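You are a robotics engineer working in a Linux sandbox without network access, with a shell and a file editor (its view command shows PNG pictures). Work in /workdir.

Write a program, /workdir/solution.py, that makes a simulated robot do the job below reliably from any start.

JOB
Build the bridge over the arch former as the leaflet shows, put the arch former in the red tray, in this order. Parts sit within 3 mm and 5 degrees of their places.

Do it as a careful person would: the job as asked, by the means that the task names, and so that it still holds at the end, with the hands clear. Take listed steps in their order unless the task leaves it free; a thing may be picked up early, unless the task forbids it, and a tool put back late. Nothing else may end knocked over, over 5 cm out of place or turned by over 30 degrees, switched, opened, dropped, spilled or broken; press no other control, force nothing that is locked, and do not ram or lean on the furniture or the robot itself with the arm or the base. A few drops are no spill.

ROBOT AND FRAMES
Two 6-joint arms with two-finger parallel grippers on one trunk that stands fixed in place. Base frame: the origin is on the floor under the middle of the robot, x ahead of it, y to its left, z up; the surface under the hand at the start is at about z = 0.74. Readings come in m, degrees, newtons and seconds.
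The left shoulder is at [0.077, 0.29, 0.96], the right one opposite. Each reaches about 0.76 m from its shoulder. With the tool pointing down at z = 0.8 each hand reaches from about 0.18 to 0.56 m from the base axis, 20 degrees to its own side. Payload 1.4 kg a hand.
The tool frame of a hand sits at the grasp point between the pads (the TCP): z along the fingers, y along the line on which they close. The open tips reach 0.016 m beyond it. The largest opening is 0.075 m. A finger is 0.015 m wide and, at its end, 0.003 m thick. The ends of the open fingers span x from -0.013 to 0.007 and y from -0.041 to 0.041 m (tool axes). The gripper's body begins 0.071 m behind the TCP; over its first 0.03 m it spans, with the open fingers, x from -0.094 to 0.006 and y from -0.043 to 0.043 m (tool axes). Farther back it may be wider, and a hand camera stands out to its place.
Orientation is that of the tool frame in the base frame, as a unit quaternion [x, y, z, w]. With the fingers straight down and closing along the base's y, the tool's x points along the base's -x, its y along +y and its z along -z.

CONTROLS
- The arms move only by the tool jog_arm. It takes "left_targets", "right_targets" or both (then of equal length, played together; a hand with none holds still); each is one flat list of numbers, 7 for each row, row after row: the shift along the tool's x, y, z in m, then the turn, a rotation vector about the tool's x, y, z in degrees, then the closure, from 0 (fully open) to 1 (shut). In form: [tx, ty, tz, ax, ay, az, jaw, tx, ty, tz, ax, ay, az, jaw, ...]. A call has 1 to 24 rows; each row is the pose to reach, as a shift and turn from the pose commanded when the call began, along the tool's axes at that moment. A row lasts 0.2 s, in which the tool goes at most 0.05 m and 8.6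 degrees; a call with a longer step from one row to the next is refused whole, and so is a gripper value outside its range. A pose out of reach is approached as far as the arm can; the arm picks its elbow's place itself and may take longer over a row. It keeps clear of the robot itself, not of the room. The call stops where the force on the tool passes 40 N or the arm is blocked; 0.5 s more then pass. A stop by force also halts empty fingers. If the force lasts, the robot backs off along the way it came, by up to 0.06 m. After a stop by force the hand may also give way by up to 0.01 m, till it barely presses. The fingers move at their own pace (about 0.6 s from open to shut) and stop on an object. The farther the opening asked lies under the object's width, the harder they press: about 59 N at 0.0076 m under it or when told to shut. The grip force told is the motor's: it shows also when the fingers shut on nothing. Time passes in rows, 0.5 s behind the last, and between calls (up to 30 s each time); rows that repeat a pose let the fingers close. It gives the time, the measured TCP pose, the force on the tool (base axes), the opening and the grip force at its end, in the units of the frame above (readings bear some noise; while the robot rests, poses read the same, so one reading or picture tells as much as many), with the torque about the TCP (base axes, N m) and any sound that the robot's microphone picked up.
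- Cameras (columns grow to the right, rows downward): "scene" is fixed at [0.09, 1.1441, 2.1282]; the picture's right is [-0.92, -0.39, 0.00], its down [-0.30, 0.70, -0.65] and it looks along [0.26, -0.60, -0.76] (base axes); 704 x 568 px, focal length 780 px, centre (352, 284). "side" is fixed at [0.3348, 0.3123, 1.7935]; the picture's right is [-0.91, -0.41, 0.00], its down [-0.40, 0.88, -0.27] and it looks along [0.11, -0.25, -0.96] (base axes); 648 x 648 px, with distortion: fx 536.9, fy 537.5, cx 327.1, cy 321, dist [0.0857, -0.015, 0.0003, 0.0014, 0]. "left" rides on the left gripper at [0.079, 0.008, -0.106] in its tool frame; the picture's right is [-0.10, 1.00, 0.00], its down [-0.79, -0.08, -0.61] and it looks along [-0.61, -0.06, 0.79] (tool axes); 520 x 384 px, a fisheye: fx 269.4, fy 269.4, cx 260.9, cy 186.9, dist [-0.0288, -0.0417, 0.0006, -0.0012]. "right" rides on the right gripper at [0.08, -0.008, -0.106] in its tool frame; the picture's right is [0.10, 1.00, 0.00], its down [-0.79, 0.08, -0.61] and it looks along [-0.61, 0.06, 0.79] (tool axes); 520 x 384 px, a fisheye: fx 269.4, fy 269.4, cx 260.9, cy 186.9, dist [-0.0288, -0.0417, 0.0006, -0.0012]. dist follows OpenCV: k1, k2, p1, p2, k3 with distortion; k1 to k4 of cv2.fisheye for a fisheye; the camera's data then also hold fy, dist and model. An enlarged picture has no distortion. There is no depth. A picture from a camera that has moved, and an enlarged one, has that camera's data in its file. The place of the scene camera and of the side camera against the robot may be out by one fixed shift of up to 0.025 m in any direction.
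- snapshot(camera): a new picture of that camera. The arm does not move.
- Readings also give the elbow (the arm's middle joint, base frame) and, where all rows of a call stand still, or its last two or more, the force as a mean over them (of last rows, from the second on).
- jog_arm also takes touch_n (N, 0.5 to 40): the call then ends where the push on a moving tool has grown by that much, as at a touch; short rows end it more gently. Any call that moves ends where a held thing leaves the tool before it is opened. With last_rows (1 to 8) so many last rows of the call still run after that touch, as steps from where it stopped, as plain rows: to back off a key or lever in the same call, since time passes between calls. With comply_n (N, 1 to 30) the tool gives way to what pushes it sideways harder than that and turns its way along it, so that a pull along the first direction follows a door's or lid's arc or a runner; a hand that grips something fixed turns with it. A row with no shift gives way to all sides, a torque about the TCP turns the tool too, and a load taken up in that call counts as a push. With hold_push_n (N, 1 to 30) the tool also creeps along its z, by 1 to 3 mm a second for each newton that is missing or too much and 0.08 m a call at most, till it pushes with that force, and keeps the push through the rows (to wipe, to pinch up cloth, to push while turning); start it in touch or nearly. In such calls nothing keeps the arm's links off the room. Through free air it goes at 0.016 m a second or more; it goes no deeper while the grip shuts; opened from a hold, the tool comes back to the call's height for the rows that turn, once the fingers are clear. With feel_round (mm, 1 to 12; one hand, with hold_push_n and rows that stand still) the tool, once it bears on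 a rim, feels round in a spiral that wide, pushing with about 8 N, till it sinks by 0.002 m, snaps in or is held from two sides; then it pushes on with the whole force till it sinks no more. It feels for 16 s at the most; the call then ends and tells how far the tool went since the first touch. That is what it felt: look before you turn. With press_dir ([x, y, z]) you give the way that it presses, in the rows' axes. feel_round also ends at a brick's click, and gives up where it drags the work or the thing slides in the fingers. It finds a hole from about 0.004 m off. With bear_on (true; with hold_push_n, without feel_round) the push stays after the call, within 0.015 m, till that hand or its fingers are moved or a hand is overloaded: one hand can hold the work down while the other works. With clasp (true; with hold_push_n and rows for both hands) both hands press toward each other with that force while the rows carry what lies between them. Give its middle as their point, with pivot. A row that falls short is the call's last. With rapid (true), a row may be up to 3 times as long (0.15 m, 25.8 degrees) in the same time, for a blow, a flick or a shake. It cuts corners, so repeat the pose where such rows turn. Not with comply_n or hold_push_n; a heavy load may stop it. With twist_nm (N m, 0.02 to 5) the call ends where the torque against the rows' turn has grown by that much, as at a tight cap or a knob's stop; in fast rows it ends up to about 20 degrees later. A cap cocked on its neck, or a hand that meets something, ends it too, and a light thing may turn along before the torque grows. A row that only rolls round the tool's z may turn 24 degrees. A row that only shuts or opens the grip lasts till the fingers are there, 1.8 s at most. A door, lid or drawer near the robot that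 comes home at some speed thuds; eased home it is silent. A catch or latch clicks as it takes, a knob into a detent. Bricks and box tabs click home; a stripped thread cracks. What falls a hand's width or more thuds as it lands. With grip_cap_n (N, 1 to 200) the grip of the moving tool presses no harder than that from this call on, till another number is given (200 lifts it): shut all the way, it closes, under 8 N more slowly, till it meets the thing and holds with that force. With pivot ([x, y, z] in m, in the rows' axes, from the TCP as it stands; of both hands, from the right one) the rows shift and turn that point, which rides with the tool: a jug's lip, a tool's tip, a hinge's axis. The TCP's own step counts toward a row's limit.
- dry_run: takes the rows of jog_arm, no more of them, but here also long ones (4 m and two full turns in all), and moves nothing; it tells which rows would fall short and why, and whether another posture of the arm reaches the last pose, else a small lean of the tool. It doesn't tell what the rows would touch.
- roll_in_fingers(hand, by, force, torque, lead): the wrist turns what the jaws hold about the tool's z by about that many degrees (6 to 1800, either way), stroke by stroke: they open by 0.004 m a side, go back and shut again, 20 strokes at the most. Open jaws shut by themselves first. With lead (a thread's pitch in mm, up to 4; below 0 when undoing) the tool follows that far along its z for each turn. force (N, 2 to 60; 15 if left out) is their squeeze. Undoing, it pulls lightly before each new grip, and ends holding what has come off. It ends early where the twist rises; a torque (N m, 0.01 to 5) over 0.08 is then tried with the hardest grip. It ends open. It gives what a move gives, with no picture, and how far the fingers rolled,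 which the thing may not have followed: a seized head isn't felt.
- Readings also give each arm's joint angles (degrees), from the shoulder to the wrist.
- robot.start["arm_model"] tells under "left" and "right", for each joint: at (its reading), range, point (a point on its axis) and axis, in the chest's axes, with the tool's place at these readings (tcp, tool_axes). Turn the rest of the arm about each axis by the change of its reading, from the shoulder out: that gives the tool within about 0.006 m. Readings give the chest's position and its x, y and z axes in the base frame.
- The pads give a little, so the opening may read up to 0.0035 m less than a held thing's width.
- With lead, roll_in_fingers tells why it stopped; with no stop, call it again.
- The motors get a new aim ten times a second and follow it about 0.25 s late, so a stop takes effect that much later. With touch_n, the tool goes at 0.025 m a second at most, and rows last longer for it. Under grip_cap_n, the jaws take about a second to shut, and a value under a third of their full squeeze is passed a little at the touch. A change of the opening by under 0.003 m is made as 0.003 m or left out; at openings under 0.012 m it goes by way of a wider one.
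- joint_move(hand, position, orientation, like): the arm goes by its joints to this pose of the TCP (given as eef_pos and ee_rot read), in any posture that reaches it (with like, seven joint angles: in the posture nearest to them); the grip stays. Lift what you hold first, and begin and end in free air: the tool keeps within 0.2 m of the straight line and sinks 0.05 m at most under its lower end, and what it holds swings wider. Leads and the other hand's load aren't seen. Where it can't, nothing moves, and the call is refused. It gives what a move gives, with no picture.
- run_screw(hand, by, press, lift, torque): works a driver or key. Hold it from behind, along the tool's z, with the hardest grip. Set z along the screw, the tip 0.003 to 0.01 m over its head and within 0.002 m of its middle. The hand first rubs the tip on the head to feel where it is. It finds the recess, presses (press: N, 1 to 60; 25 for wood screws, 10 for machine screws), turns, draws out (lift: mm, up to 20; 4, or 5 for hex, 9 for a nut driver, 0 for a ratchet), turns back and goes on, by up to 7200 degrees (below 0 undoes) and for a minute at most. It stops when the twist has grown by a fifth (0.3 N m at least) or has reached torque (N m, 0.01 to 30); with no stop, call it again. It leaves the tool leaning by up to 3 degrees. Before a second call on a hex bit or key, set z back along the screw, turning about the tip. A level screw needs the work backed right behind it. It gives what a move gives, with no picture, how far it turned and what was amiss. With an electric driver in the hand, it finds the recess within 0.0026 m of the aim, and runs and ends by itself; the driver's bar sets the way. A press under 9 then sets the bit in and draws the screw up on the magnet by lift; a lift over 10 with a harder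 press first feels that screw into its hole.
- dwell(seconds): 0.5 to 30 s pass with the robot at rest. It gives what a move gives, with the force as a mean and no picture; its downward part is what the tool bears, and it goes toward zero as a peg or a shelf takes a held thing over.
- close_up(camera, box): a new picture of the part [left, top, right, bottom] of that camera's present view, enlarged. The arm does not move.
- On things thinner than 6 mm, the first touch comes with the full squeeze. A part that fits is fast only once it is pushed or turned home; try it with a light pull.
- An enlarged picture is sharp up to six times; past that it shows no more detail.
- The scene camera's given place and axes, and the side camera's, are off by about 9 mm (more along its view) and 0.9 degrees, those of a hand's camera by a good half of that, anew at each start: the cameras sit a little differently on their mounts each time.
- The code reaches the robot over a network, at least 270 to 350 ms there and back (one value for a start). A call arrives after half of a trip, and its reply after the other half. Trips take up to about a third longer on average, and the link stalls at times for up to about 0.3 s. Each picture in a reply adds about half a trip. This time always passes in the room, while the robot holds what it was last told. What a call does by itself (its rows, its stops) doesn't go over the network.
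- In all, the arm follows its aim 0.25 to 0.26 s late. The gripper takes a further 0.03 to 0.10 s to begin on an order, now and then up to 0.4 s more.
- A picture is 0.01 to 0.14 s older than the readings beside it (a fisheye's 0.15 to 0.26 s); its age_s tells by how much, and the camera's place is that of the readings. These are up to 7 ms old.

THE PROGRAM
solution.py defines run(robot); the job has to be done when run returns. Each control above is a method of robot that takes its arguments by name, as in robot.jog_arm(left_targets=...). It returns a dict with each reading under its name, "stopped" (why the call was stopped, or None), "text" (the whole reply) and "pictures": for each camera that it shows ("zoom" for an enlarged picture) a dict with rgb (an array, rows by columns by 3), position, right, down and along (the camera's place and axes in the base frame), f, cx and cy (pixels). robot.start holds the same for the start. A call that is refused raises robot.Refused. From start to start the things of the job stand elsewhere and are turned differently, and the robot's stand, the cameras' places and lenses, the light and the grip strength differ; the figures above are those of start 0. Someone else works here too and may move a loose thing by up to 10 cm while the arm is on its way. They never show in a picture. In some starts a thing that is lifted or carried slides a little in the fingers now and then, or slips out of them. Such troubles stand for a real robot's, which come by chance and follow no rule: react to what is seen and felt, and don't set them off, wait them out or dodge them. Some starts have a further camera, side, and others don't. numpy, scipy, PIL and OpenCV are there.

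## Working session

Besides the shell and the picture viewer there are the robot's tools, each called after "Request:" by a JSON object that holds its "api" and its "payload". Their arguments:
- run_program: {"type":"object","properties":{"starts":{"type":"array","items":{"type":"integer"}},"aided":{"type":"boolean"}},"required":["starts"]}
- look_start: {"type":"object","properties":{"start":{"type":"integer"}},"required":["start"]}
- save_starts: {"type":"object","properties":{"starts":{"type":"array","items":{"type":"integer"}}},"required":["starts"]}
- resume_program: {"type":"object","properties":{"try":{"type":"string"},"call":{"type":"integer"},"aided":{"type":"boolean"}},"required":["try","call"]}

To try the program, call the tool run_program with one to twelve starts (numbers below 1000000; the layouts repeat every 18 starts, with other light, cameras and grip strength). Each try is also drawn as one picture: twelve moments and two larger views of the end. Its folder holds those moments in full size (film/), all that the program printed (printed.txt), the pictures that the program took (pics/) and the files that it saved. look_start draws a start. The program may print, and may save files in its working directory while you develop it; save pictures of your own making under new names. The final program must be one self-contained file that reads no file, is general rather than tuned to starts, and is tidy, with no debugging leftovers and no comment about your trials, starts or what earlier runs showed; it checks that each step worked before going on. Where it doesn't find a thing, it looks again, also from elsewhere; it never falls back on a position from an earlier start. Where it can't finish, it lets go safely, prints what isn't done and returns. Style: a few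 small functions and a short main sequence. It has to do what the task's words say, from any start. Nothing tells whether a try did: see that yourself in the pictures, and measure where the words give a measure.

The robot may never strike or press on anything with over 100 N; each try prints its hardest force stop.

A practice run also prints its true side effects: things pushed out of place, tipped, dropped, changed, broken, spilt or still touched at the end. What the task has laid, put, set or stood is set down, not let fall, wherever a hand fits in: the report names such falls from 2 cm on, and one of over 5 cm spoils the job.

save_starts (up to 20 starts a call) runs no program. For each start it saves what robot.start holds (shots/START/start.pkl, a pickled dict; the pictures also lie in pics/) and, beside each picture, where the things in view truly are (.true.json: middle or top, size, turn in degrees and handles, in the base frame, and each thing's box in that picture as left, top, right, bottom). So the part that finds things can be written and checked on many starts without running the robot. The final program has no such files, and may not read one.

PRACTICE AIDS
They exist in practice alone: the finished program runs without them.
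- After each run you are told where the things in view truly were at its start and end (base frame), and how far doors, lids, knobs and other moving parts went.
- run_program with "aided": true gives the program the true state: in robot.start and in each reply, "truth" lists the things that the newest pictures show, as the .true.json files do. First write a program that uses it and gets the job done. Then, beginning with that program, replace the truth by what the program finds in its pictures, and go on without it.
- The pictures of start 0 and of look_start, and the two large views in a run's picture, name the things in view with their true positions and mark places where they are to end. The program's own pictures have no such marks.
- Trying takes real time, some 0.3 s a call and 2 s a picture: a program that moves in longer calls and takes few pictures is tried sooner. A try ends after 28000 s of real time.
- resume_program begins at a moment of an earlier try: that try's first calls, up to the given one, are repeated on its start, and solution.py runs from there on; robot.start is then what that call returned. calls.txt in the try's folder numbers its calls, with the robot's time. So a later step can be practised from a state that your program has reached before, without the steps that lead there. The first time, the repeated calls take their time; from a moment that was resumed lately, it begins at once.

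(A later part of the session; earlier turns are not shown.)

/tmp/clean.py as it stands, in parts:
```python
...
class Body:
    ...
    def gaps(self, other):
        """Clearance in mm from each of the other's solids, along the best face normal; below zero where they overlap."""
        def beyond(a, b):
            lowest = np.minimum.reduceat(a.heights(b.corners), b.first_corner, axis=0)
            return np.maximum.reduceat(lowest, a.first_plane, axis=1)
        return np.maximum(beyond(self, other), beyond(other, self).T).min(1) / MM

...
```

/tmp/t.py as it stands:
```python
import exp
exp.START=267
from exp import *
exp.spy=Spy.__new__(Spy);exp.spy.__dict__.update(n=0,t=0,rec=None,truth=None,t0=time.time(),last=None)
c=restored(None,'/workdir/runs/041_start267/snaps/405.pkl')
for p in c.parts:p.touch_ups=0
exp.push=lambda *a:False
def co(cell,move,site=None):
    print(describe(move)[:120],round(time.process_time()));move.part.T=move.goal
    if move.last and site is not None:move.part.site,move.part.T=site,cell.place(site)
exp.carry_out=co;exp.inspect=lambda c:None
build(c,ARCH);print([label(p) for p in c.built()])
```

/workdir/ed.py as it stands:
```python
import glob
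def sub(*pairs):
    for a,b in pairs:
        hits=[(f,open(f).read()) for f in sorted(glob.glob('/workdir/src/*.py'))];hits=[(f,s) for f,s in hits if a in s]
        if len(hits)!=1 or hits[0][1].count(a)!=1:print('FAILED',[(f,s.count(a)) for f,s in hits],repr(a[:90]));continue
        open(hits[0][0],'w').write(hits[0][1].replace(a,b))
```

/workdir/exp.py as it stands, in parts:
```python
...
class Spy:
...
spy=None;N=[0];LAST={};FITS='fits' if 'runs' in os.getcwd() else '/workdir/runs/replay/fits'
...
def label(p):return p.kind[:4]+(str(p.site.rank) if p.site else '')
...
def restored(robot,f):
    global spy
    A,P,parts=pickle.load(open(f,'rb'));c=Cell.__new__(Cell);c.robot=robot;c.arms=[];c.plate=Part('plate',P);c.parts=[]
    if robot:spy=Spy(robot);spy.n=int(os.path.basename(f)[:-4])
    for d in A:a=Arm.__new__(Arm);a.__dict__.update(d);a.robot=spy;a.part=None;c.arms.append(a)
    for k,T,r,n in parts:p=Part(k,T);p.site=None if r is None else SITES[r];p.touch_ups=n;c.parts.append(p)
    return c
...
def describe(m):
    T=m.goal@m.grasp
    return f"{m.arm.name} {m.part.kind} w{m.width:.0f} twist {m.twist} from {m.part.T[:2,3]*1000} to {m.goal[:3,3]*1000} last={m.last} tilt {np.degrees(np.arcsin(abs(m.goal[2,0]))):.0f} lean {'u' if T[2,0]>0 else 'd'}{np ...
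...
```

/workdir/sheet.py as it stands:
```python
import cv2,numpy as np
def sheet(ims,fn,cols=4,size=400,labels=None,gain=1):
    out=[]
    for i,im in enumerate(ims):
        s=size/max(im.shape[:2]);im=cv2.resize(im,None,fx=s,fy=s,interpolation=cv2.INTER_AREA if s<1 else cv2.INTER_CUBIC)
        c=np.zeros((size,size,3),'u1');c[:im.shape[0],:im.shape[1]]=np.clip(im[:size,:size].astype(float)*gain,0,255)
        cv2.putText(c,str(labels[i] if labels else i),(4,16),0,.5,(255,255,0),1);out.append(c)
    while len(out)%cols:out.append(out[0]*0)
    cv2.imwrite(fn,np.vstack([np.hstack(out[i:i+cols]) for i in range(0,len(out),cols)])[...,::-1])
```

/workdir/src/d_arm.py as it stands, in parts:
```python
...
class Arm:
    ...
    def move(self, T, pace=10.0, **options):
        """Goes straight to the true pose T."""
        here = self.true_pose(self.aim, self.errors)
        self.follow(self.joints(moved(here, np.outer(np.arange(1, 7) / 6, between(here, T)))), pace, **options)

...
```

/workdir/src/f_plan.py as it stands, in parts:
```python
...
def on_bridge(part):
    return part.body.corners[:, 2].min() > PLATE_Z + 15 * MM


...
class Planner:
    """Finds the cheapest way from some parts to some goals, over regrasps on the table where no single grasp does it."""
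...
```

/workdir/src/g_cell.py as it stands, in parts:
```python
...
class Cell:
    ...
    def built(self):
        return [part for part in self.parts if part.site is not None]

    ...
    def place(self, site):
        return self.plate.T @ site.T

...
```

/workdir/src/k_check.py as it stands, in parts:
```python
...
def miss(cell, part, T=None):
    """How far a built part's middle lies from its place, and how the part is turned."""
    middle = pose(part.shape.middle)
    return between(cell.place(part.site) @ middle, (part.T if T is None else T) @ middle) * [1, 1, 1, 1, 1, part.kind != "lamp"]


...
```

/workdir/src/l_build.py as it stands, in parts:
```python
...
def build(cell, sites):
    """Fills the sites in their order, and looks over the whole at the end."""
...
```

```bash
cd /workdir && cat src/head.txt src/d_arm.py src/i_find.py
```

```text
"""Builds the toy arch bridge over its former in the leaflet's order, then draws the former out and lays it in the red tray.

Everything is measured with the hand cameras, by fitting the parts' known shapes to the edges in the pictures; the same
fits teach each arm how far it truly is from its readings. The job itself is listed in STEPS, at the end.
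"""


# ---------------------------------------------------------------- the arms

LIMITS = np.array([[-100, 64], [-88, 118], [31, 175], [-88, 88], [2, 178], [-118, 118]])
UPPER_ARM, FOREARM, FOREARM_BEND = 264, np.hypot(245, 60), np.degrees(np.arctan2(60, 245))
DOWN = turn(Y, 180)              # fingers down, camera towards the robot
HAND = DOWN @ shift(44, 0, 166.3)
AHEAD = np.array([0.0, 30, 97, 53, 90, 0])
OPEN = 75.0


def frames(side, q):
    """The six joints' frames and the tool's, for joint angles in degrees."""
    q = np.moveaxis(q, -1, 0)
    links = [shift(60, 300 * side, 960) @ turn(Z, -side * q[0]), shift(20) @ turn(Y, q[1]),
             shift(z=UPPER_ARM) @ turn(Y, q[2] - 90), shift(245, 0, 60) @ turn(Y, q[3] - 90),
             shift(z=-74) @ turn(X, side * (q[4] - 90)), turn(Z, side * q[5]), HAND]
    return list(itertools.accumulate(links, np.matmul))


def joint_angles(side, T):
    """The joint angles for tool poses, and how many mm these stay short of full stretch."""
    T = T @ inv(HAND)
    x, y, z = np.moveaxis(T[..., :3, 3] / MM - [60, 300 * side, 960], -1, 0)
    heading = np.arctan2(y, x) / DEG
    M = turn(Z, -heading) @ T
    pitch, spin = np.arctan2(M[..., 0, 2], M[..., 2, 2]), np.arctan2(M[..., 1, 0], M[..., 1, 1])
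    roll = np.arcsin(-M[..., 1, 2].clip(-1, 1))
    out, up = np.hypot(x, y) - 20 + 74 * np.sin(pitch), z + 74 * np.cos(pitch)
    stretch = np.hypot(out, up)
    bend = np.arccos(((stretch ** 2 - UPPER_ARM ** 2 - FOREARM ** 2) / (2 * UPPER_ARM * FOREARM)).clip(-1, 1))
    shoulder = (np.arctan2(out, up) - np.arctan2(FOREARM * np.sin(bend), UPPER_ARM + FOREARM * np.cos(bend))) / DEG
    elbow = bend / DEG + FOREARM_BEND
    q = np.stack([-side * heading, shoulder, elbow, pitch / DEG + 180 - shoulder - elbow,
                  side * roll / DEG + 90, side * spin / DEG], -1)
    return q, UPPER_ARM + FOREARM - stretch


def levers(side, q):
    """The joints' places and axes, and the tool's place."""
    F = np.stack(frames(side, q), -3)
    axes = F[..., :6, :3, :3] @ np.array([-side * Z, Y, Y, Y, side * X, side * Z])[..., None]
    return F[..., :6, :3, 3], axes[..., 0], F[..., 6:, :3, 3]


def weight_torques(side, q):
    """Roughly what the arm's own weight puts on each joint, in N m."""
    at, axes, tool = levers(side, q)
    centres = np.concatenate([(at[..., 1:3, :] + at[..., 2:4, :]) / 2, at[..., 4:5, :], 0.6 * at[..., 4:5, :] + 0.4 * tool], -2)
    weights = np.array([12, 10, 8, 7]) * (np.arange(6)[:, None] <= [1, 2, 3, 5])
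    return (np.cross(Z, weights @ centres - weights.sum(1)[:, None] * at) * axes).sum(-1)


def joint_step(side, q, step):
    """The change of the joint angles that, to first order, shifts the tool by a step in mm."""
    at, axes, tool = levers(side, q)
    J = np.concatenate([np.cross(axes, tool - at), axes], -1)
    return np.linalg.solve(J @ np.swapaxes(J, -1, -2) + 1e-4 * np.eye(6), J[..., :3] @ step[..., None] * MM)[..., 0] / DEG


def picture_pose(picture):
    u, _, v = np.linalg.svd(np.array([picture["right"], picture["down"], picture["along"]]).T)
    return pose(picture["position"], u @ v)


class Arm:
    """One arm. It learns how far its tool and camera truly lie from the readings, and is steered in true poses."""

    # The errors: shift of the base (mm), joint offsets (degrees), joint sag (degrees per N m), step of the camera on its mount.
    BASE, OFFSET, SAG, MOUNT = slice(0, 3), slice(3, 9), slice(9, 15), slice(15, 21)
    USUAL = np.r_[[0] * 9, 0, 0.05, 0.1, 0.5, 0.5, 0, [0] * 6]
    DOUBT = np.array([40, 40, 2, 1.5, 1.5, 1.5, 4, 4, 4, 0.01, 0.1, 0.15, 0.3, 0.4, 0.1, 6, 6, 6, 0.7, 0.7, 0.7])
    DRIFT = np.r_[[0.3] * 3, [0.03] * 6, [0] * 12]

    def __init__(self, robot, name):
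        self.robot, self.name, self.side = robot, name, 1 if name == "left" else -1
        self.errors, self.covariance = self.USUAL.copy(), np.diag(self.DOUBT ** 2)
        self.lens = robot.start["pictures"][name]
        self.part, self.held = None, None            # what it holds, and that part's pose in the tool frame
        self.failed = []                             # tool poses at which a grasp went wrong
        self.take(robot.dwell(seconds=0.5))
        self.aim, self.opening = self.read, OPEN
        self.given_mount = inv(self.read) @ picture_pose(robot.snapshot(camera=name)["pictures"][name])

    def take(self, reply):
        self.read = pose(reply[self.name + "_eef_pos"], Rotation.from_quat(reply[self.name + "_ee_rot"]).as_matrix())
        self.width = reply[self.name + "_grip_width"] / MM
        if self.part:
            self.part.T = self.tool @ self.held

    def bent(self, q, errors):
        return q + errors[..., self.OFFSET] + errors[..., self.SAG] * weight_torques(self.side, q)

    def trim(self, errors):
        """The shift in mm by which the joints make up for their offsets, so that the fingertips read true straight ahead."""
        return between(frames(self.side, self.bent(AHEAD, errors))[-1], frames(self.side, AHEAD)[-1])[..., :3]

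    def true_pose(self, read, errors):
        q = joint_angles(self.side, read)[0]
        true = self.bent(q, errors)
        true += joint_step(self.side, true, self.trim(errors))
        return moved(read @ inv(frames(self.side, q)[-1]) @ frames(self.side, true)[-1], errors[..., self.BASE])

    @property
    def tool(self):
        return self.true_pose(self.read, self.errors)

    @property
    def mount(self):
        return moved(self.given_mount, self.errors[self.MOUNT])

    def stretch(self, T):
        """For true poses: the joint readings but for the sag, the true joint angles, and the mm left to the end of reach.

        Near full stretch the elbow cannot make up the trim, and the force reading runs wild.
        """
        true, true_short = joint_angles(self.side, moved(T, -self.errors[self.BASE]))
        q, short = joint_angles(self.side, moved(T, -self.errors[self.BASE] - self.trim(self.errors)))
        outward = short - true_short
        least = np.maximum(6, abs(outward) / 2 + 1)
        spare = true_short - (2 * least - outward) ** 2 / (4 * least)
        true_short = true_short - np.minimum(spare, 0)
        short = (true_short + outward + np.sqrt(np.maximum(true_short * (true_short + 2 * outward), 0))) / 2
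        elbow = FOREARM_BEND + 2 * np.arccos(1 - short / (UPPER_ARM + FOREARM)) / DEG
        q[..., 1:4] += (elbow - q[..., 2])[..., None] * [-0.49, 1, -0.51]
        return q - self.errors[self.OFFSET], true, spare

    def room(self, T):
        """How many degrees or mm the true poses T leave to the joints' limits and to the end of reach."""
        *q, spare = self.stretch(T)
        inside = np.minimum(np.array(q) - LIMITS[:, 0] + [0, 0, 99, 0, 0, 0], LIMITS[:, 1] - np.array(q))
        return np.minimum(spare, inside.min((0, -1)) - 1)

    def effort(self, T, least=2):
        """How awkward it is to work at the true poses T; endless where they leave less than the least room."""
        room = np.minimum(self.room(T), self.room(shift(z=20) @ T) + 1)
        cost = 0.3 * np.clip(9 - room, 0, None) + 2 * (1 + T[:, 2, 2]) + 3 * np.clip(-T[:, 2, 0], 0, None) ** 2
        cost += 0.5 * np.clip(5 - self.trunk_room(T), 0, None)
        for failed in self.failed:
            cost += 8 * (abs(T - failed) < [0.3, 0.3, 0.3, 20 * MM]).all((1, 2))
        return np.where(room > least, cost, np.inf)

    def joints(self, T):
        """The joint readings that put the tool truly at T, or as near as they can."""
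        aim = T
        for _ in range(3):
            q = self.stretch(aim)[0]
            q = np.clip(q - self.errors[self.SAG] * weight_torques(self.side, q), *LIMITS.T)
            aim = moved(aim, between(self.true_pose(frames(self.side, q)[-1], self.errors), T)[..., :3].clip(-4, 4))
        return q

    def learn(self, predict, fit):
        """Kalman update of the errors from a fit; predict tells for given errors where its shape should have shown."""
        noise = np.linalg.inv(fit.information + np.eye(6) * 1e-4) + np.diag([0.2, 0.2, 0.2, 0.05, 0.05, 0.05]) ** 2
        errors, self.covariance = self.errors, self.covariance + np.diag(self.DRIFT ** 2)
        for _ in range(3):
            steps = between(fit.T, predict(errors + np.vstack([np.zeros(21), np.eye(21) * 0.01])))
            H = (steps[1:] - steps[0]).T / 0.01
            play = H[:, self.OFFSET] * 0.1
            gain = self.covariance @ H.T @ np.linalg.inv(H @ self.covariance @ H.T + noise + play @ play.T)
            errors = self.errors + gain @ (H @ (errors - self.errors) - steps[0])
        self.errors, self.covariance = errors, self.covariance - gain @ H @ self.covariance

    def learn_landmark(self, T, fit):
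        read = self.read
        self.learn(lambda e: fit.view.T @ inv(self.true_pose(read, e) @ moved(self.given_mount, e[:, self.MOUNT])) @ T, fit)

    def learn_mount(self, fit):
        self.learn(lambda e: fit.view.T @ inv(moved(self.given_mount, e[:, self.MOUNT])), fit)

    def body(self, T, width, load=()):
        """The hand at the pose T, with what it carries (bodies in the tool frame)."""
        pitch = frames(self.side, joint_angles(self.side, T)[0])[3] @ shift(z=-74)
        return Body.joined([Body.joined([*fingers(width), PALM, CAMERA, *load]).at(T), WRIST.at(pitch)])

    def trunk_room(self, T):
        """How many mm the hand's camera and its body stay beyond the zone round the trunk that the robot keeps free."""
        ahead = apply(T, np.array([[120, 0, -140], [-20, 0, -60]]) * MM)[..., 0] / MM - self.errors[0] - self.trim(self.errors)[0]
        return (ahead - [135, 240]).min(-1)

    def blockers(self):
        return [body.at(self.tool) for body in fingers(self.width) + [PALM]]

    def look(self, points, border=12):
        """An enlarged picture of the points."""
        lens = self.lens
        K = np.array([[lens["f"], 0, lens["cx"]], [0, lens["fy"], lens["cy"]], [0, 0, 1]])
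        seen = apply(inv(self.tool @ self.mount), points)
        seen[:, 2] = np.maximum(seen[:, 2], MM)
        pixels = cv2.fisheye.projectPoints(seen[None], np.zeros(3), np.zeros(3), K, np.array(lens["dist"]))[0][0]
        frame = np.array([lens["cx"], lens["cy"]]) + np.array([[-180], [180]])
        low, high = np.clip([pixels.min(0) - border, pixels.max(0) + border], *frame)
        half = max((high - low).max() / 2, 45)
        middle = np.clip((low + high) / 2, frame[0] + half, frame[1] - half)
        part = np.r_[middle - half, middle + half].round().astype(int).tolist()
        for _ in range(4):       # a picture lags behind its readings, so it only counts once the arm is at rest
            picture = self.robot.close_up(camera=self.name, box=part)["pictures"]["zoom"]
            before, self.read = self.read, picture_pose(picture) @ inv(self.given_mount)
            if max(apart(before, self.read) * np.array([1, 3])) < 0.8:
                break
            trace("restless", between(before, self.read))
        return View(picture, self.tool @ self.mount)

    def play(self, poses, openings, touching=False, **options):
        """Sends poses (as read) and openings (mm) as rows.

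        Rows count from the commanded pose, which the robot does not tell: `aim` tracks it; in free air the readings correct it.
        """
        openings = np.broadcast_to(openings, len(poses))
        for first in range(0, len(poses), 24):
            part = slice(first, first + 24)
            steps = between(np.eye(4), inv(self.aim) @ poses[part]) * [MM, MM, MM, 1, 1, 1]
            rows = np.column_stack([steps, np.clip(1 - openings[part] / OPEN, 0, 1)])
            reply = self.robot.jog_arm(**{self.name + "_targets": rows.ravel().tolist()}, **options)
            self.take(reply)
            self.aim, self.opening = poses[part][-1], openings[part][-1]
            if reply["stopped"] or "out of reach" in reply["text"]:
                self.aim = self.read
                if "left the tool" in reply["text"]:
                    self.part = None
                raise Trouble(f"the {self.name} arm did not get there: {reply['stopped'] or 'out of reach'}")
        lag = between(self.aim, self.read)
        if not touching:
            if max(abs(lag * [1, 1, 1, 3, 3, 3])) > 2:
                trace("LAG", lag, len(poses), joint_angles(self.side, self.aim)[0].round())
            self.aim = moved(self.aim, lag / 2)

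    def follow(self, waypoints, pace=44.0, **options):
        """Goes by the joints through the waypoints (joint angles), at most `pace` mm a row, and eases in and out."""
        path = [joint_angles(self.side, self.aim)[0], *waypoints]
        fine = np.vstack([path[0]] + [np.linspace(a, b, 41)[1:] for a, b in zip(path, path[1:])])
        T = frames(self.side, fine)[-1]
        distance, angle = apart(T[:-1], T[1:])
        rows = np.max([distance / pace, angle / min(7.5, pace / 2), abs(np.diff(fine, axis=0)).max(1) / min(8, pace)], 0)
        way = np.r_[0, np.cumsum(rows + 1e-6)]
        speed = np.minimum(np.arange(1, way[-1] + 4.5), np.arange(1, way[-1] + 4.5)[::-1] * 0.75 - 0.75).clip(0, 3)
        marks = np.cumsum(np.r_[speed, 0, 0]) / speed.sum() * way[-1]
        q = np.column_stack([np.interp(marks, way, joint) for joint in fine.T])
        self.play(frames(self.side, q)[-1], self.opening, **options)

    def move(self, T, pace=10.0, **options):
        """Goes straight to the true pose T."""
        here = self.true_pose(self.aim, self.errors)
        self.follow(self.joints(moved(here, np.outer(np.arange(1, 7) / 6, between(here, T)))), pace, **options)

    def settle(self, T, axes=(1, 1, 1)):
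        """Goes to T and makes up, along the given axes, for what the joints' friction leaves it short."""
        lag = np.zeros(3)
        for _ in range(3):
            self.aim = moved(self.aim, 0.6 * lag.clip(-2.5, 2.5))
            self.move(T, pace=2.5, touching=True)
            lag = between(self.aim, self.read)[:3] * axes
            trace("  settle", lag)
            if np.linalg.norm(lag * [1, 1, 0.4]) < 0.7:
                break

    def grip(self, opening, rows=1, **options):
        self.play(np.repeat(self.aim[None], rows, 0), np.linspace(self.opening, opening, rows + 1)[1:], **options)


# ---------------------------------------------------------------- finding things

KIT = {"tray": 1, "deck": 1, "former": 1, "abutment": 2, "pier": 2, "keystone": 1, "stone": 6, "lamp": 1}     # large things first
TRUST = 0.52
# Two rounds of spots to look at: x and y from the plate in mm, then the hand's lean and yaw.
STATIONS = ([(-200, 130, 0, 0), (-20, 130, 15, 0), (-20, 390, 15, 0), (-200, 390, 0, 0)],
            [(-170, 20, 0, -40), (60, 60, 30, 30), (60, 300, 20, -30), (-60, 520, 5, 30), (-200, 500, 0, -50), (-170, 260, 0, 50)])


def colour_maps(view):
    """Where each of the kit's colours shows, judged against the grey of the table."""
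    image = np.log(cv2.GaussianBlur(view.image, (0, 0), 1) + 2)
    pale = image[(np.ptp(image, axis=2) < 0.25) & (image[..., 1] >= np.percentile(image[..., 1], 60))]
    red, green, blue = np.moveaxis(image - (np.median(pale, 0) if len(pale) else 0), -1, 0)
    warm, cool, dark = red - green, blue - green, ndimage.grey_closing(green, 101) - green
    return {"tan": (warm - cool > 0.09) & (warm > -0.02) & (warm < 0.22), "orange": (warm > 0.2) & (cool < -0.4),
            "red": (warm > 0.45) & (cool > -0.4), "grey": (warm - cool < 0.07) & (abs(warm) < 0.12) & (dark > 0.2),
            "slate": (abs(warm) < 0.2) & (abs(cool) < 0.25) & (dark > 0.7), "bottle": (warm < -0.05) & (green < -0.35),
            "green": warm < -0.08}


def silhouette(view, solids, margin=0):
    mask = np.zeros(view.image.shape[:2], np.uint8)
    for solid in solids:
        pixels, depth = view.project(solid)
        if depth.min() > 0.01:
            cv2.fillConvexPoly(mask, cv2.convexHull(pixels.round().astype(np.int32)), 1)
    return cv2.dilate(mask, np.ones((2 * margin + 1,) * 2, np.uint8)) > 0


class Search:
    """The search for one kind of thing in a wide picture, among the known bodies."""

    UNSEEN = 0.3                 # what a point counts that is covered or outside the picture

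    def __init__(self, view, kind, known):
        self.view, self.shape, self.known = view, SHAPES[kind], known
        self.colour = self.shape.solids[0][0]
        self.inside = np.vstack([corners.mean(0) + share * (corners[::len(corners) // 8] - corners.mean(0))
                                 for own, corners in self.shape.solids[:2] if own == self.colour for share in (0.8, 0.45)])
        self.covered = silhouette(view, [solid for body in known for solid in body.solids()
                                         if solid[:, 2].max() > PLATE_Z + 2 * MM or kind == "lamp"], 3)
        self.coloured = np.where(self.covered, self.UNSEEN, colour_maps(view)[self.colour])
        edges = cv2.Canny(cv2.GaussianBlur(view.image, (0, 0), 1.2).astype(np.uint8), 12, 30)
        self.to_edge = cv2.distanceTransform(255 - edges, cv2.DIST_L2, 3)

    def sample(self, picture, points, beyond):
        u, v = np.moveaxis(self.view.project(points)[0].round().astype(int), -1, 0)
        within = (u >= 0) & (v >= 0) & (u < self.view.size[0]) & (v < self.view.size[1])
        return np.where(within, picture[v * within, u * within], beyond)

    def rim(self, rest):
        """Points along the edges that show from above."""
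        shape = self.shape
        upper = (np.maximum(shape.left @ rest[2, :3], shape.right @ rest[2, :3]) > 0.7) & ~shape.smooth
        marks = np.r_[0, np.cumsum(np.linalg.norm(shape.end - shape.start, axis=1)[upper] ** 0.5)]
        ends = np.stack([shape.start[upper], shape.end[upper]], 1).reshape(-1, 3)
        return np.column_stack([np.interp(np.linspace(0, marks[-1], 32), np.repeat(marks, 2)[1:-1], end) for end in ends.T])

    def guesses(self, rest, area, yaws):
        """Poses of the thing, lying as `rest` somewhere in the area (mm), that suit the colours and edges, with their merits."""
        radius = np.ptp(self.shape.body.corners, axis=0).max() / 2 / MM
        step = np.clip(radius / 9, 3, 7)
        places = shift(*np.meshgrid(np.arange(*area[0], step), np.arange(*area[1], step)))[..., :3, 3].reshape(-1, 3)
        middles = places + apply(rest, self.shape.middle)
        scale = MM * self.view.f / self.view.project(middles)[1]
        likely = (self.sample(self.coloured, middles, 0) == 1) & (self.sample(self.to_edge, middles, 0) < radius * scale)
        places, blur, rim = places[likely, None], step * scale[likely, None], self.rim(rest)
        for T in turn(Z, np.arange(*yaws, step / radius / DEG)) @ rest:
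            colour = self.sample(self.coloured, places + apply(T, self.inside), self.UNSEEN).mean(1)
            good = colour > 0.55
            off_edge = self.sample(self.to_edge, places[good] + apply(T, rim), 99)
            merits = colour[good] + np.exp(-(off_edge / blur[good]) ** 2).mean(1)
            yield pose(places[good, 0][merits > 1.1]) @ T, merits[merits > 1.1]

    def fits(self, ways, spread, count):
        """Fits of the best guesses that differ from each other."""
        poses, merits = map(np.concatenate, zip(*(guess for way in ways for guess in self.guesses(*way))))
        corners = apply(poses, self.inside[:8])
        for _ in range(count):
            if merits.any():
                best = merits.argmax()
                merits[np.linalg.norm(corners - corners[best], axis=2).max(1) < 14 * MM] = 0
                yield Fit(self.shape, poses[best].copy(), self.view, spread, self.known)

    def evidence(self, T):
        """How well the colour fills the silhouette at T and ends with it, times the share of it that shows; and that share."""
        share = np.mean(self.sample(self.covered, apply(T, self.inside), True) == 0)
        own = [apply(T, corners) for colour, corners in self.shape.solids if colour == self.colour]
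        others = [apply(T, corners) for colour, corners in self.shape.solids if colour != self.colour]
        inside = silhouette(self.view, own) & ~silhouette(self.view, others) & ~self.covered
        ring = silhouette(self.view, own + others, 8) & ~silhouette(self.view, own + others, 2) & ~self.covered
        if not (inside.any() and ring.any()):
            return 0.0, 0.0
        shadows = 0.4 if self.colour == "grey" else 0        # they have the colour of the grey parts
        return share * (self.coloured[inside].mean() - max(0, self.coloured[ring].mean() - shadows)), share


def finds(searches, ways, spread, count):
    """Fits from each picture, the most trusted first; trust needs clear edges there and the right colours in all pictures."""
    def trust(fit):
        evidence, share = np.sum([search.evidence(fit.T) for search in searches], 0)
        return np.sqrt(fit.score * max(0, evidence) / (share + 0.3))
    found = [(trust(fit), fit) for search in searches for fit in search.fits(ways, spread, count)]
    return sorted(found, key=lambda find: -find[0])


def look_over(cell, arm, target, lean=0, yaw=0, roll=0, distance=330):
    """Takes the hand camera to where it sees the target (mm) ahead of the fingers."""
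    leans, backs = np.meshgrid(lean + np.arange(-15, 41, 5), np.arange(0, 200, 20))
    R = turn(X, -arm.side * roll) @ turn(Y, -leans.ravel()) @ turn(Z, -arm.side * yaw) @ DOWN
    sight = R[:, :3, :3] @ [-np.sin(18 * DEG), 0, np.cos(18 * DEG)]
    T = shift(-backs.ravel()) @ pose((target - sight * distance) * MM) @ R @ pose(-arm.mount[:3, 3])
    lack = np.maximum.reduce([15 - arm.room(T), 10 - arm.trunk_room(T), 880 - T[:, 2, 3] / MM]).clip(0)
    things = Body.joined([TABLE] + cell.bodies())
    T = T[np.argsort(10 * lack + abs(leans.ravel() - lean) + backs.ravel() / 2)]
    travel(cell, arm, next((tool for tool in T if arm.body(tool, OPEN).gap(things) > 25), T[0]))


def wide_view(arm):
    return arm.look(apply(arm.tool @ arm.mount, box((-1, 1), (-1, 1), [1])))


def find_plate(cell, arm):
    for x, y, yaw in ((530, -40, 10), (530, 200, 0), (530, -280, 0), (400, 0, 30), (650, 0, 30)):
        look_over(cell, arm, (x, y, TABLE_Z / MM), 15, yaw, distance=420)
        way = shift(z=PLATE_Z / MM), ((300, 800), (-500, 500)), (-20, 20)
        for trust, fit in finds([Search(wide_view(arm), "plate", arm.blockers())], [way], (15, 3), 6):
            if trust > 0.3 and fit.score > 0.5:
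                note(f"found {trust:.2f}", Part("plate", fit.T), fit)
                return fit
    raise Trouble("the plate does not show")


def calibrate(cell, arm):
    """Learns the camera's place on the hand from the fingers, and the arm's errors from the plate."""
    for opening in (45, OPEN):
        arm.grip(opening)
        view = arm.look(apply(arm.tool, box((-40, 6), (-45, 45), (-25, 16)) * MM))
        view.T = arm.mount
        fit = Fit(finger_outline(arm.width), np.eye(4), view, (np.sqrt(arm.covariance[15, 15]) + 0.3, 0.5))
        trace("finger", round(fit.score, 2))
        if fit.score > 0.5:
            arm.learn_mount(fit)
    fit = find_plate(cell, arm)
    cell.plate = cell.plate or Part("plate", pose([*fit.T[:2, 3], PLATE_Z]))
    arm.learn_landmark(cell.plate.T, fit)
    target, sightings = cell.plate.middle / MM, 0
    for lean, yaw, roll in ((15, 0, 0), (25, 45, 0), (20, 65, 30), (45, 20, -15), (20, -70, 10), (10, -30, -15)):
        look_over(cell, arm, target, lean, yaw, roll, distance=270)
        fit = best_fit(cell.plate.shape, cell.plate.T, arm.look(cell.plate.body.corners), (4, 1), arm.blockers())
        note("plate", cell.plate, fit)
        if fit.score > 0.38:
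            arm.learn_landmark(cell.plate.T, fit)
            sightings += 1
    if sightings < 3:
        raise Trouble(f"the {arm.name} hand's camera does not see the plate well")
    trace("errors", arm.errors, arm.trim(arm.errors))


def ways_to_lie(kind, plate, thorough, leaning):
    """Where and how to search for a kind of part: on the table, on the plate or leaning; the former often lies half on both."""
    x, y, _ = plate[:3, 3] / MM
    table, top = ((x - 300, x + 170), (y - 620, y + 620)), ((x - 95, x + 45), (y - 150, y + 150))
    downs = RESTS[kind][:None if thorough else 1]
    tilted = leanings(downs) if leaning else leanings(downs[:1], 13) if kind == "former" else []
    return [(shift(z=z / MM) @ resting(kind, down), area, (0, 360 / len(symmetries(kind)) if down is downs[0] else 360))
            for z, area, options in ((TABLE_Z, table, downs + tilted), (PLATE_Z, top, downs)) for down in options]


def missing(cell):
    return [kind for kind, count in KIT.items() if len(cell.of_kind(kind)) < count]


def identify(cell, views, thorough, leaning=()):
    """Fills the cell's list of parts from wide pictures; parts of the kinds in `leaning` may lean on something."""
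    cell.parts = [part for part in cell.parts if part.site is not None]
    for kind, count in KIT.items():
        ways = ways_to_lie(kind, cell.plate.T, thorough, kind in leaning)
        spread = (5, 5) if kind in ("former", *leaning) else LYING
        wanted = count - len(cell.of_kind(kind))
        searches = [Search(view, kind, hand + cell.bodies()) for view, hand in views if wanted]
        for trust, fit in finds(searches, ways, spread, 2 * wanted + 3):
            part, eye = Part(kind, fit.T), fit.view.T[:3, 3]
            seen_already = any(other.body.hides((2 * part.middle - eye)[None], eye)[0] for other in cell.of_kind(kind))
            overlaps = any(part.body.gap(other.body) < -5 for other in cell.parts)
            if trust > TRUST and len(cell.of_kind(kind)) < count and not seen_already and not overlaps:
                note(f"found {trust:.2f}", part, fit)
                cell.parts.append(part)


def survey(cell):
    """Finds the tray and all parts that are not built in; looks again from elsewhere while some are missing."""
    views = []
    for stations in STATIONS:
        for arm in cell.arms:
            for x, y, lean, yaw in stations:
                look_over(cell, arm, cell.plate.T[:3, 3] / MM + [x, y * arm.side, -16], lean, yaw)
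                views.append((wide_view(arm), arm.blockers()))
            park(cell, arm)
        for thorough in (False, True):
            identify(cell, views, thorough)
            if not missing(cell):
                return
        trace("MISSING", missing(cell))
    search_bridge(cell)
    if missing(cell):
        identify(cell, views, True, missing(cell))
    if missing(cell):
        raise Trouble(f"not found: {', '.join(missing(cell))}")
```

```bash
cd /workdir && export OMP_NUM_THREADS=1 OPENBLAS_NUM_THREADS=1 && cat > /tmp/e.py <<'EOF'
from ed import sub
sub(("""        in_the_way = [other for gap, other in others if gap < 3]
        tightest = min([gaps[0] + 3] + [gap for gap, _ in others if gap >= 3])
""","""        in_the_way = [other for gap, other in others if gap < (1 if on_bridge(other) else 3)]
        tightest = min([gaps[0] + 3] + [gap for gap, other in others if other not in in_the_way])
"""))
EOF
PYTHONPATH=.:$PYTHONPATH python3 /tmp/e.py && (time PYTHONPATH=.:$PYTHONPATH timeout 500 python3 /tmp/t.py 2>&1 | tail -40)
```

```text
[0] REPICK ['ston5']
[0] REPICK ['ston3']
[0] REPICK ['ston4', 'ston6', 'ston8']
left stone w44 twist 0 from [569.51  92.68] to [411.08 225.66 740.  ] last=False tilt 0 lean d12 20
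left stone w44 twist 0 from [570.69  72.28] to [539.08 269.66 740.  ] last=False tilt 0 lean u18 21
left stone w44 twist 0 from [571.86 114.85] to [427.08  49.66 740.  ] last=False tilt 0 lean d18 24
Traceback (most recent call last):
  File "/tmp/t.py", line 12, in <module>
    build(c,ARCH);print([label(p) for p in c.built()])
    ~~~~~^^^^^^^^
  File "/workdir/src/l_build.py", line 170, in build
    fill(cell, empty[0])
    ~~~~^^^^^^^^^^^^^^^^
  File "/workdir/src/l_build.py", line 144, in fill
    return carry_out(cell, plan_aside(cell, max(there, key=lambda part: part.middle[2])))
                           ~~~~~~~~~~^^^^^^^^^^^^^^^^^^^^^^^^^^^^^^^^^^^^^^^^^^^^^^^^^^^
  File "/workdir/src/j_job.py", line 57, in plan_aside
    move = plan(cell, [part], stages, apart(stages, part.T)[0] / 100, patience)
  File "/workdir/src/j_job.py", line 46, in plan
    return plan_aside(cell, move.in_the_way[0], move.hands + [move.part.shape.body.at(move.goal)], patience - 1)
  File "/workdir/src/j_job.py", line 57, in plan_aside
    move = plan(cell, [part], stages, apart(stages, part.T)[0] / 100, patience)
  File "/workdir/src/j_job.py", line 46, in plan
    return plan_aside(cell, move.in_the_way[0], move.hands + [move.part.shape.body.at(move.goal)], patience - 1)
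  File "/workdir/src/j_job.py", line 57, in plan_aside
    move = plan(cell, [part], stages, apart(stages, part.T)[0] / 100, patience)
  File "/workdir/src/j_job.py", line 45, in plan
    raise Trouble(f"the {move.in_the_way[0].kind} is in the way")
exp.Trouble: the stone is in the way
real	0m26.170s
user	0m25.444s
sys	0m0.716s
```

```bash
cd /workdir && export OMP_NUM_THREADS=1 OPENBLAS_NUM_THREADS=1 && cat > /tmp/t2.py <<'EOF'
import exp
exp.START=267
from exp import *
exp.spy=Spy.__new__(Spy);exp.spy.__dict__.update(n=0,t=0,rec=None,truth=None,t0=time.time(),last=None)
c=restored(None,'/workdir/runs/041_start267/snaps/405.pkl')
for p in c.parts:p.touch_ups=0
exp.push=lambda *a:False
def co(cell,move,site=None):
    print(describe(move)[:120],round(time.process_time()));move.part.T=move.goal
    if move.last and site is not None:move.part.site,move.part.T=site,cell.place(site)
exp.carry_out=co;exp.inspect=lambda c:None
fm=exp.Planner.first_move
def first_move(self,*a,**k):
    m=fm(self,*a,**k)
    if m: print('   plan',describe(m)[:100],[(o.kind,(o.middle/MM).round(),on_bridge(o),[round(h.gap(o.body),1) for h in m.hands]) for o in m.in_the_way])
    return m
exp.Planner.first_move=first_move
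for p in c.parts: print(p.kind,p.site and p.site.rank,(p.middle/MM).round(1),p.site and miss(c,p).round(1))
try: build(c,ARCH);print([label(p) for p in c.built()])
except Trouble as t: print(t)
EOF
PYTHONPATH=.:$PYTHONPATH timeout 500 python3 /tmp/t2.py 2>&1 | tail -40
```

```text
former 0 [574.4  50.7 786.2] [-0.7  1.   0.   0.   0.  -0.6]
abutment 1 [575.1 149.2 769.6] [0. 0. 0. 0. 0. 0.]
abutment 2 [575.1 -49.8 769.6] [0. 0. 0. 0. 0. 0.]
stone 8 [570.7  76.3 825.3] [-4.4  0.   0.   0.   0.   0. ]
stone 6 [569.5 100.3 813.1] [-5.6  0.   0.   0.   0.   0. ]
stone 4 [572.4 125.2 797. ] [-2.7  5.9  3.   0.5  0.6 -2.6]
stone 3 [580.2 -29.9 798.2] [ 5.1 -9.9  4.2  1.5  1.9  6.3]
stone 5 [585.  -11.  818.4] [  9.9 -10.    5.4   0.2   4.4   6.4]
stone None [585.2  17.2 823.1] None
tray None [ 584.  -289.1  741.4] None
deck None [345.2  47.9 743.6] None
pier None [ 459.  -184.   767.9] None
pier None [ 331.4 -280.4  767.8] None
keystone None [417.6 127.6 752.9] None
lamp None [ 314.9 -346.5  748.2] None
[0] REPICK ['ston5']
   plan right stone w44 twist -12 from [583.32  -3.44] to [575.06   6.63 803.39] last=True tilt 2 lean d66 []
[0] REPICK ['ston3']
   plan right stone w44 twist -12 from [578.76 -19.31] to [575.08  -9.56 786.43] last=True tilt 0 lean u48 [('stone', array([585., -11., 818.]), np.True_, [np.float64(-1.2), np.float64(3.1)])]
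   plan right stone w31 twist 0 from [583.32  -3.44] to [ 375.08 -170.34  740.  ] last=True tilt 0 lean d24 [('stone', array([580., -30., 798.]), np.True_, [np.float64(-3.0), np.float64(132.9)])]
   plan right stone w44 twist -12 from [578.76 -19.31] to [ 427.08 -302.34  740.  ] last=True tilt 0 lean d1 [('stone', array([585., -11., 818.]), np.True_, [np.float64(-4.9), np.float64(212.6)])]
   plan right stone w31 twist 0 from [583.32  -3.44] to [ 375.08 -170.34  740.  ] last=True tilt 0 lean d24 [('stone', array([580., -30., 798.]), np.True_, [np.float64(-3.0), np.float64(132.9)])]
   plan right stone w44 twist -12 from [578.76 -19.31] to [ 427.08 -302.34  740.  ] last=True tilt 0 lean d1 [('stone', array([585., -11., 818.]), np.True_, [np.float64(-4.9), np.float64(212.6)])]
[0] REPICK ['ston4', 'ston6', 'ston8']
   plan left stone w44 twist 0 from [571.86 114.85] to [575.08 108.88 786.43] last=True tilt 0 lean u42 []
   plan left stone w44 twist 0 from [570.69  72.28] to [547.08 269.66 740.  ] last=True tilt 0 lean u18 [('stone', array([570., 100., 813.]), np.True_, [np.float64(-1.3), np.float64(114.4)])]
   plan left stone w44 twist 0 from [569.51  92.68] to [411.08 225.66 740.  ] last=True tilt 0 lean d12 []
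left stone w44 twist 0 from [569.51  92.68] to [411.08 225.66 740.  ] last=False tilt 0 lean d12 20
   plan left stone w44 twist 0 from [570.69  72.28] to [539.08 269.66 740.  ] last=True tilt 0 lean u18 []
left stone w44 twist 0 from [570.69  72.28] to [539.08 269.66 740.  ] last=False tilt 0 lean u18 20
   plan right stone w44 twist 0 from [585.14  21.32] to [ 375.08 -170.34  740.  ] last=True tilt 0 lean d54 [('stone', array([585., -11., 818.]), np.True_, [np.float64(-3.0), np.float64(184.5)])]
   plan left stone w44 twist 0 from [583.32  -3.44] to [470.37 325.38 751.09] last=True tilt 0 lean d16 [('stone', array([572., 125., 797.]), np.True_, [np.float64(-12.5), np.float64(79.7)]), ('stone', array([585.,  17., 823.]), np.True_, [np.float64(-2.9), np.float64(174.9)])]
   plan left stone w44 twist 0 from [571.86 114.85] to [427.08  49.66 740.  ] last=True tilt 0 lean d18 []
left stone w44 twist 0 from [571.86 114.85] to [427.08  49.66 740.  ] last=False tilt 0 lean d18 23
   plan right stone w44 twist 0 from [585.14  21.32] to [ 375.08 -170.34  740.  ] last=True tilt 0 lean d54 [('stone', array([585., -11., 818.]), np.True_, [np.float64(-3.0), np.float64(184.5)])]
   plan left stone w44 twist 0 from [583.32  -3.44] to [470.37 325.38 751.09] last=True tilt 0 lean d16 [('stone', array([585.,  17., 823.]), np.True_, [np.float64(-2.9), np.float64(174.9)])]
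   plan right stone w44 twist 0 from [585.14  21.32] to [ 375.08 -170.34  740.  ] last=True tilt 0 lean d54 [('stone', array([585., -11., 818.]), np.True_, [np.float64(-3.0), np.float64(184.5)])]
the stone is in the way
```

```bash
cd /workdir && export OMP_NUM_THREADS=1 OPENBLAS_NUM_THREADS=1 && cat > /tmp/e.py <<'EOF'
from ed import sub
sub(("""gap < (1 if on_bridge(other) else 3)]""","""gap < (-4 if on_bridge(other) else 3)]"""),
("""\"\"\"The cost of the hand being where it is, and the loose parts that would have to go first.\"\"\"""",
"""\"\"\"The cost of the hand being where it is, and the loose parts that have to go first; on the bridge it may nudge them.\"\"\""""))
EOF
PYTHONPATH=.:$PYTHONPATH python3 /tmp/e.py && (time PYTHONPATH=.:$PYTHONPATH timeout 500 python3 /tmp/t.py 2>&1 | tail -40) & (cd /workdir; sleep 2; OMP_NUM_THREADS=1 timeout 400 python3 mock.py 2 2>&1 | tail -5); wait
```

```text
[0] REPICK ['ston5']
[0] REPICK ['ston3']
[0] REPICK ['ston4', 'ston6', 'ston8']
left stone w44 twist 0 from [570.69  72.28] to [547.08 269.66 740.  ] last=False tilt 0 lean u18 3
right stone w44 twist 0 from [585.14  21.32] to [411.08 233.66 740.  ] last=False tilt 0 lean d54 4
right stone w31 twist 0 from [583.32  -3.44] to [ 375.08 -170.34  740.  ] last=False tilt 0 lean d24 5
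left stone w44 twist 0 from [569.51  92.68] to [471.08 333.66 740.  ] last=False tilt 0 lean d6 7
left stone w44 twist 0 from [571.86 114.85] to [427.08  49.66 740.  ] last=False tilt 0 lean d18 9
left stone w44 twist -6 from [578.76 -19.31] to [575.02  -9.56 787.96] last=True tilt 4 lean d48 10
left stone w44 twist 0 from [547.08 269.66] to [575.08 108.88 786.43] last=True tilt 0 lean u36 10
right stone w44 twist 0 from [427.08  49.66] to [575.08   6.63 802.62] last=True tilt 0 lean d60 10
left stone w44 twist 0 from [471.08 333.66] to [575.06  92.68 803.39] last=True tilt 2 lean u24 11
left stone w44 twist 0 from [411.08 233.66] to [574.96  27.04 815.32] last=True tilt 6 lean u25 11
left stone w44 twist 0 from [ 375.08 -170.34] to [575.06  72.28 813.79] last=True tilt 2 lean d42 11
left keystone w44 twist 0 from [417.56 127.65] to [574.74  49.66 820.42] last=True tilt 10 lean d26 12
['form0', 'abut1', 'abut2', 'ston4', 'ston6', 'ston5', 'ston3', 'ston8', 'ston7', 'keys9']
[354] STEP 5
[354] MOVE right former w22 twist 0 from [ 451.69 -168.79] to [ 532.43 -520.6   743.5 ] last=True tilt 0 lean d24 real 42 cpu 43 sim 497
The bridge stands and the former lies in the tray.
calls 375 pics 128 rows 2638 cpu 44.260385796 True
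rss 151
real	0m11.913s
user	0m11.415s
sys	0m0.413s
```

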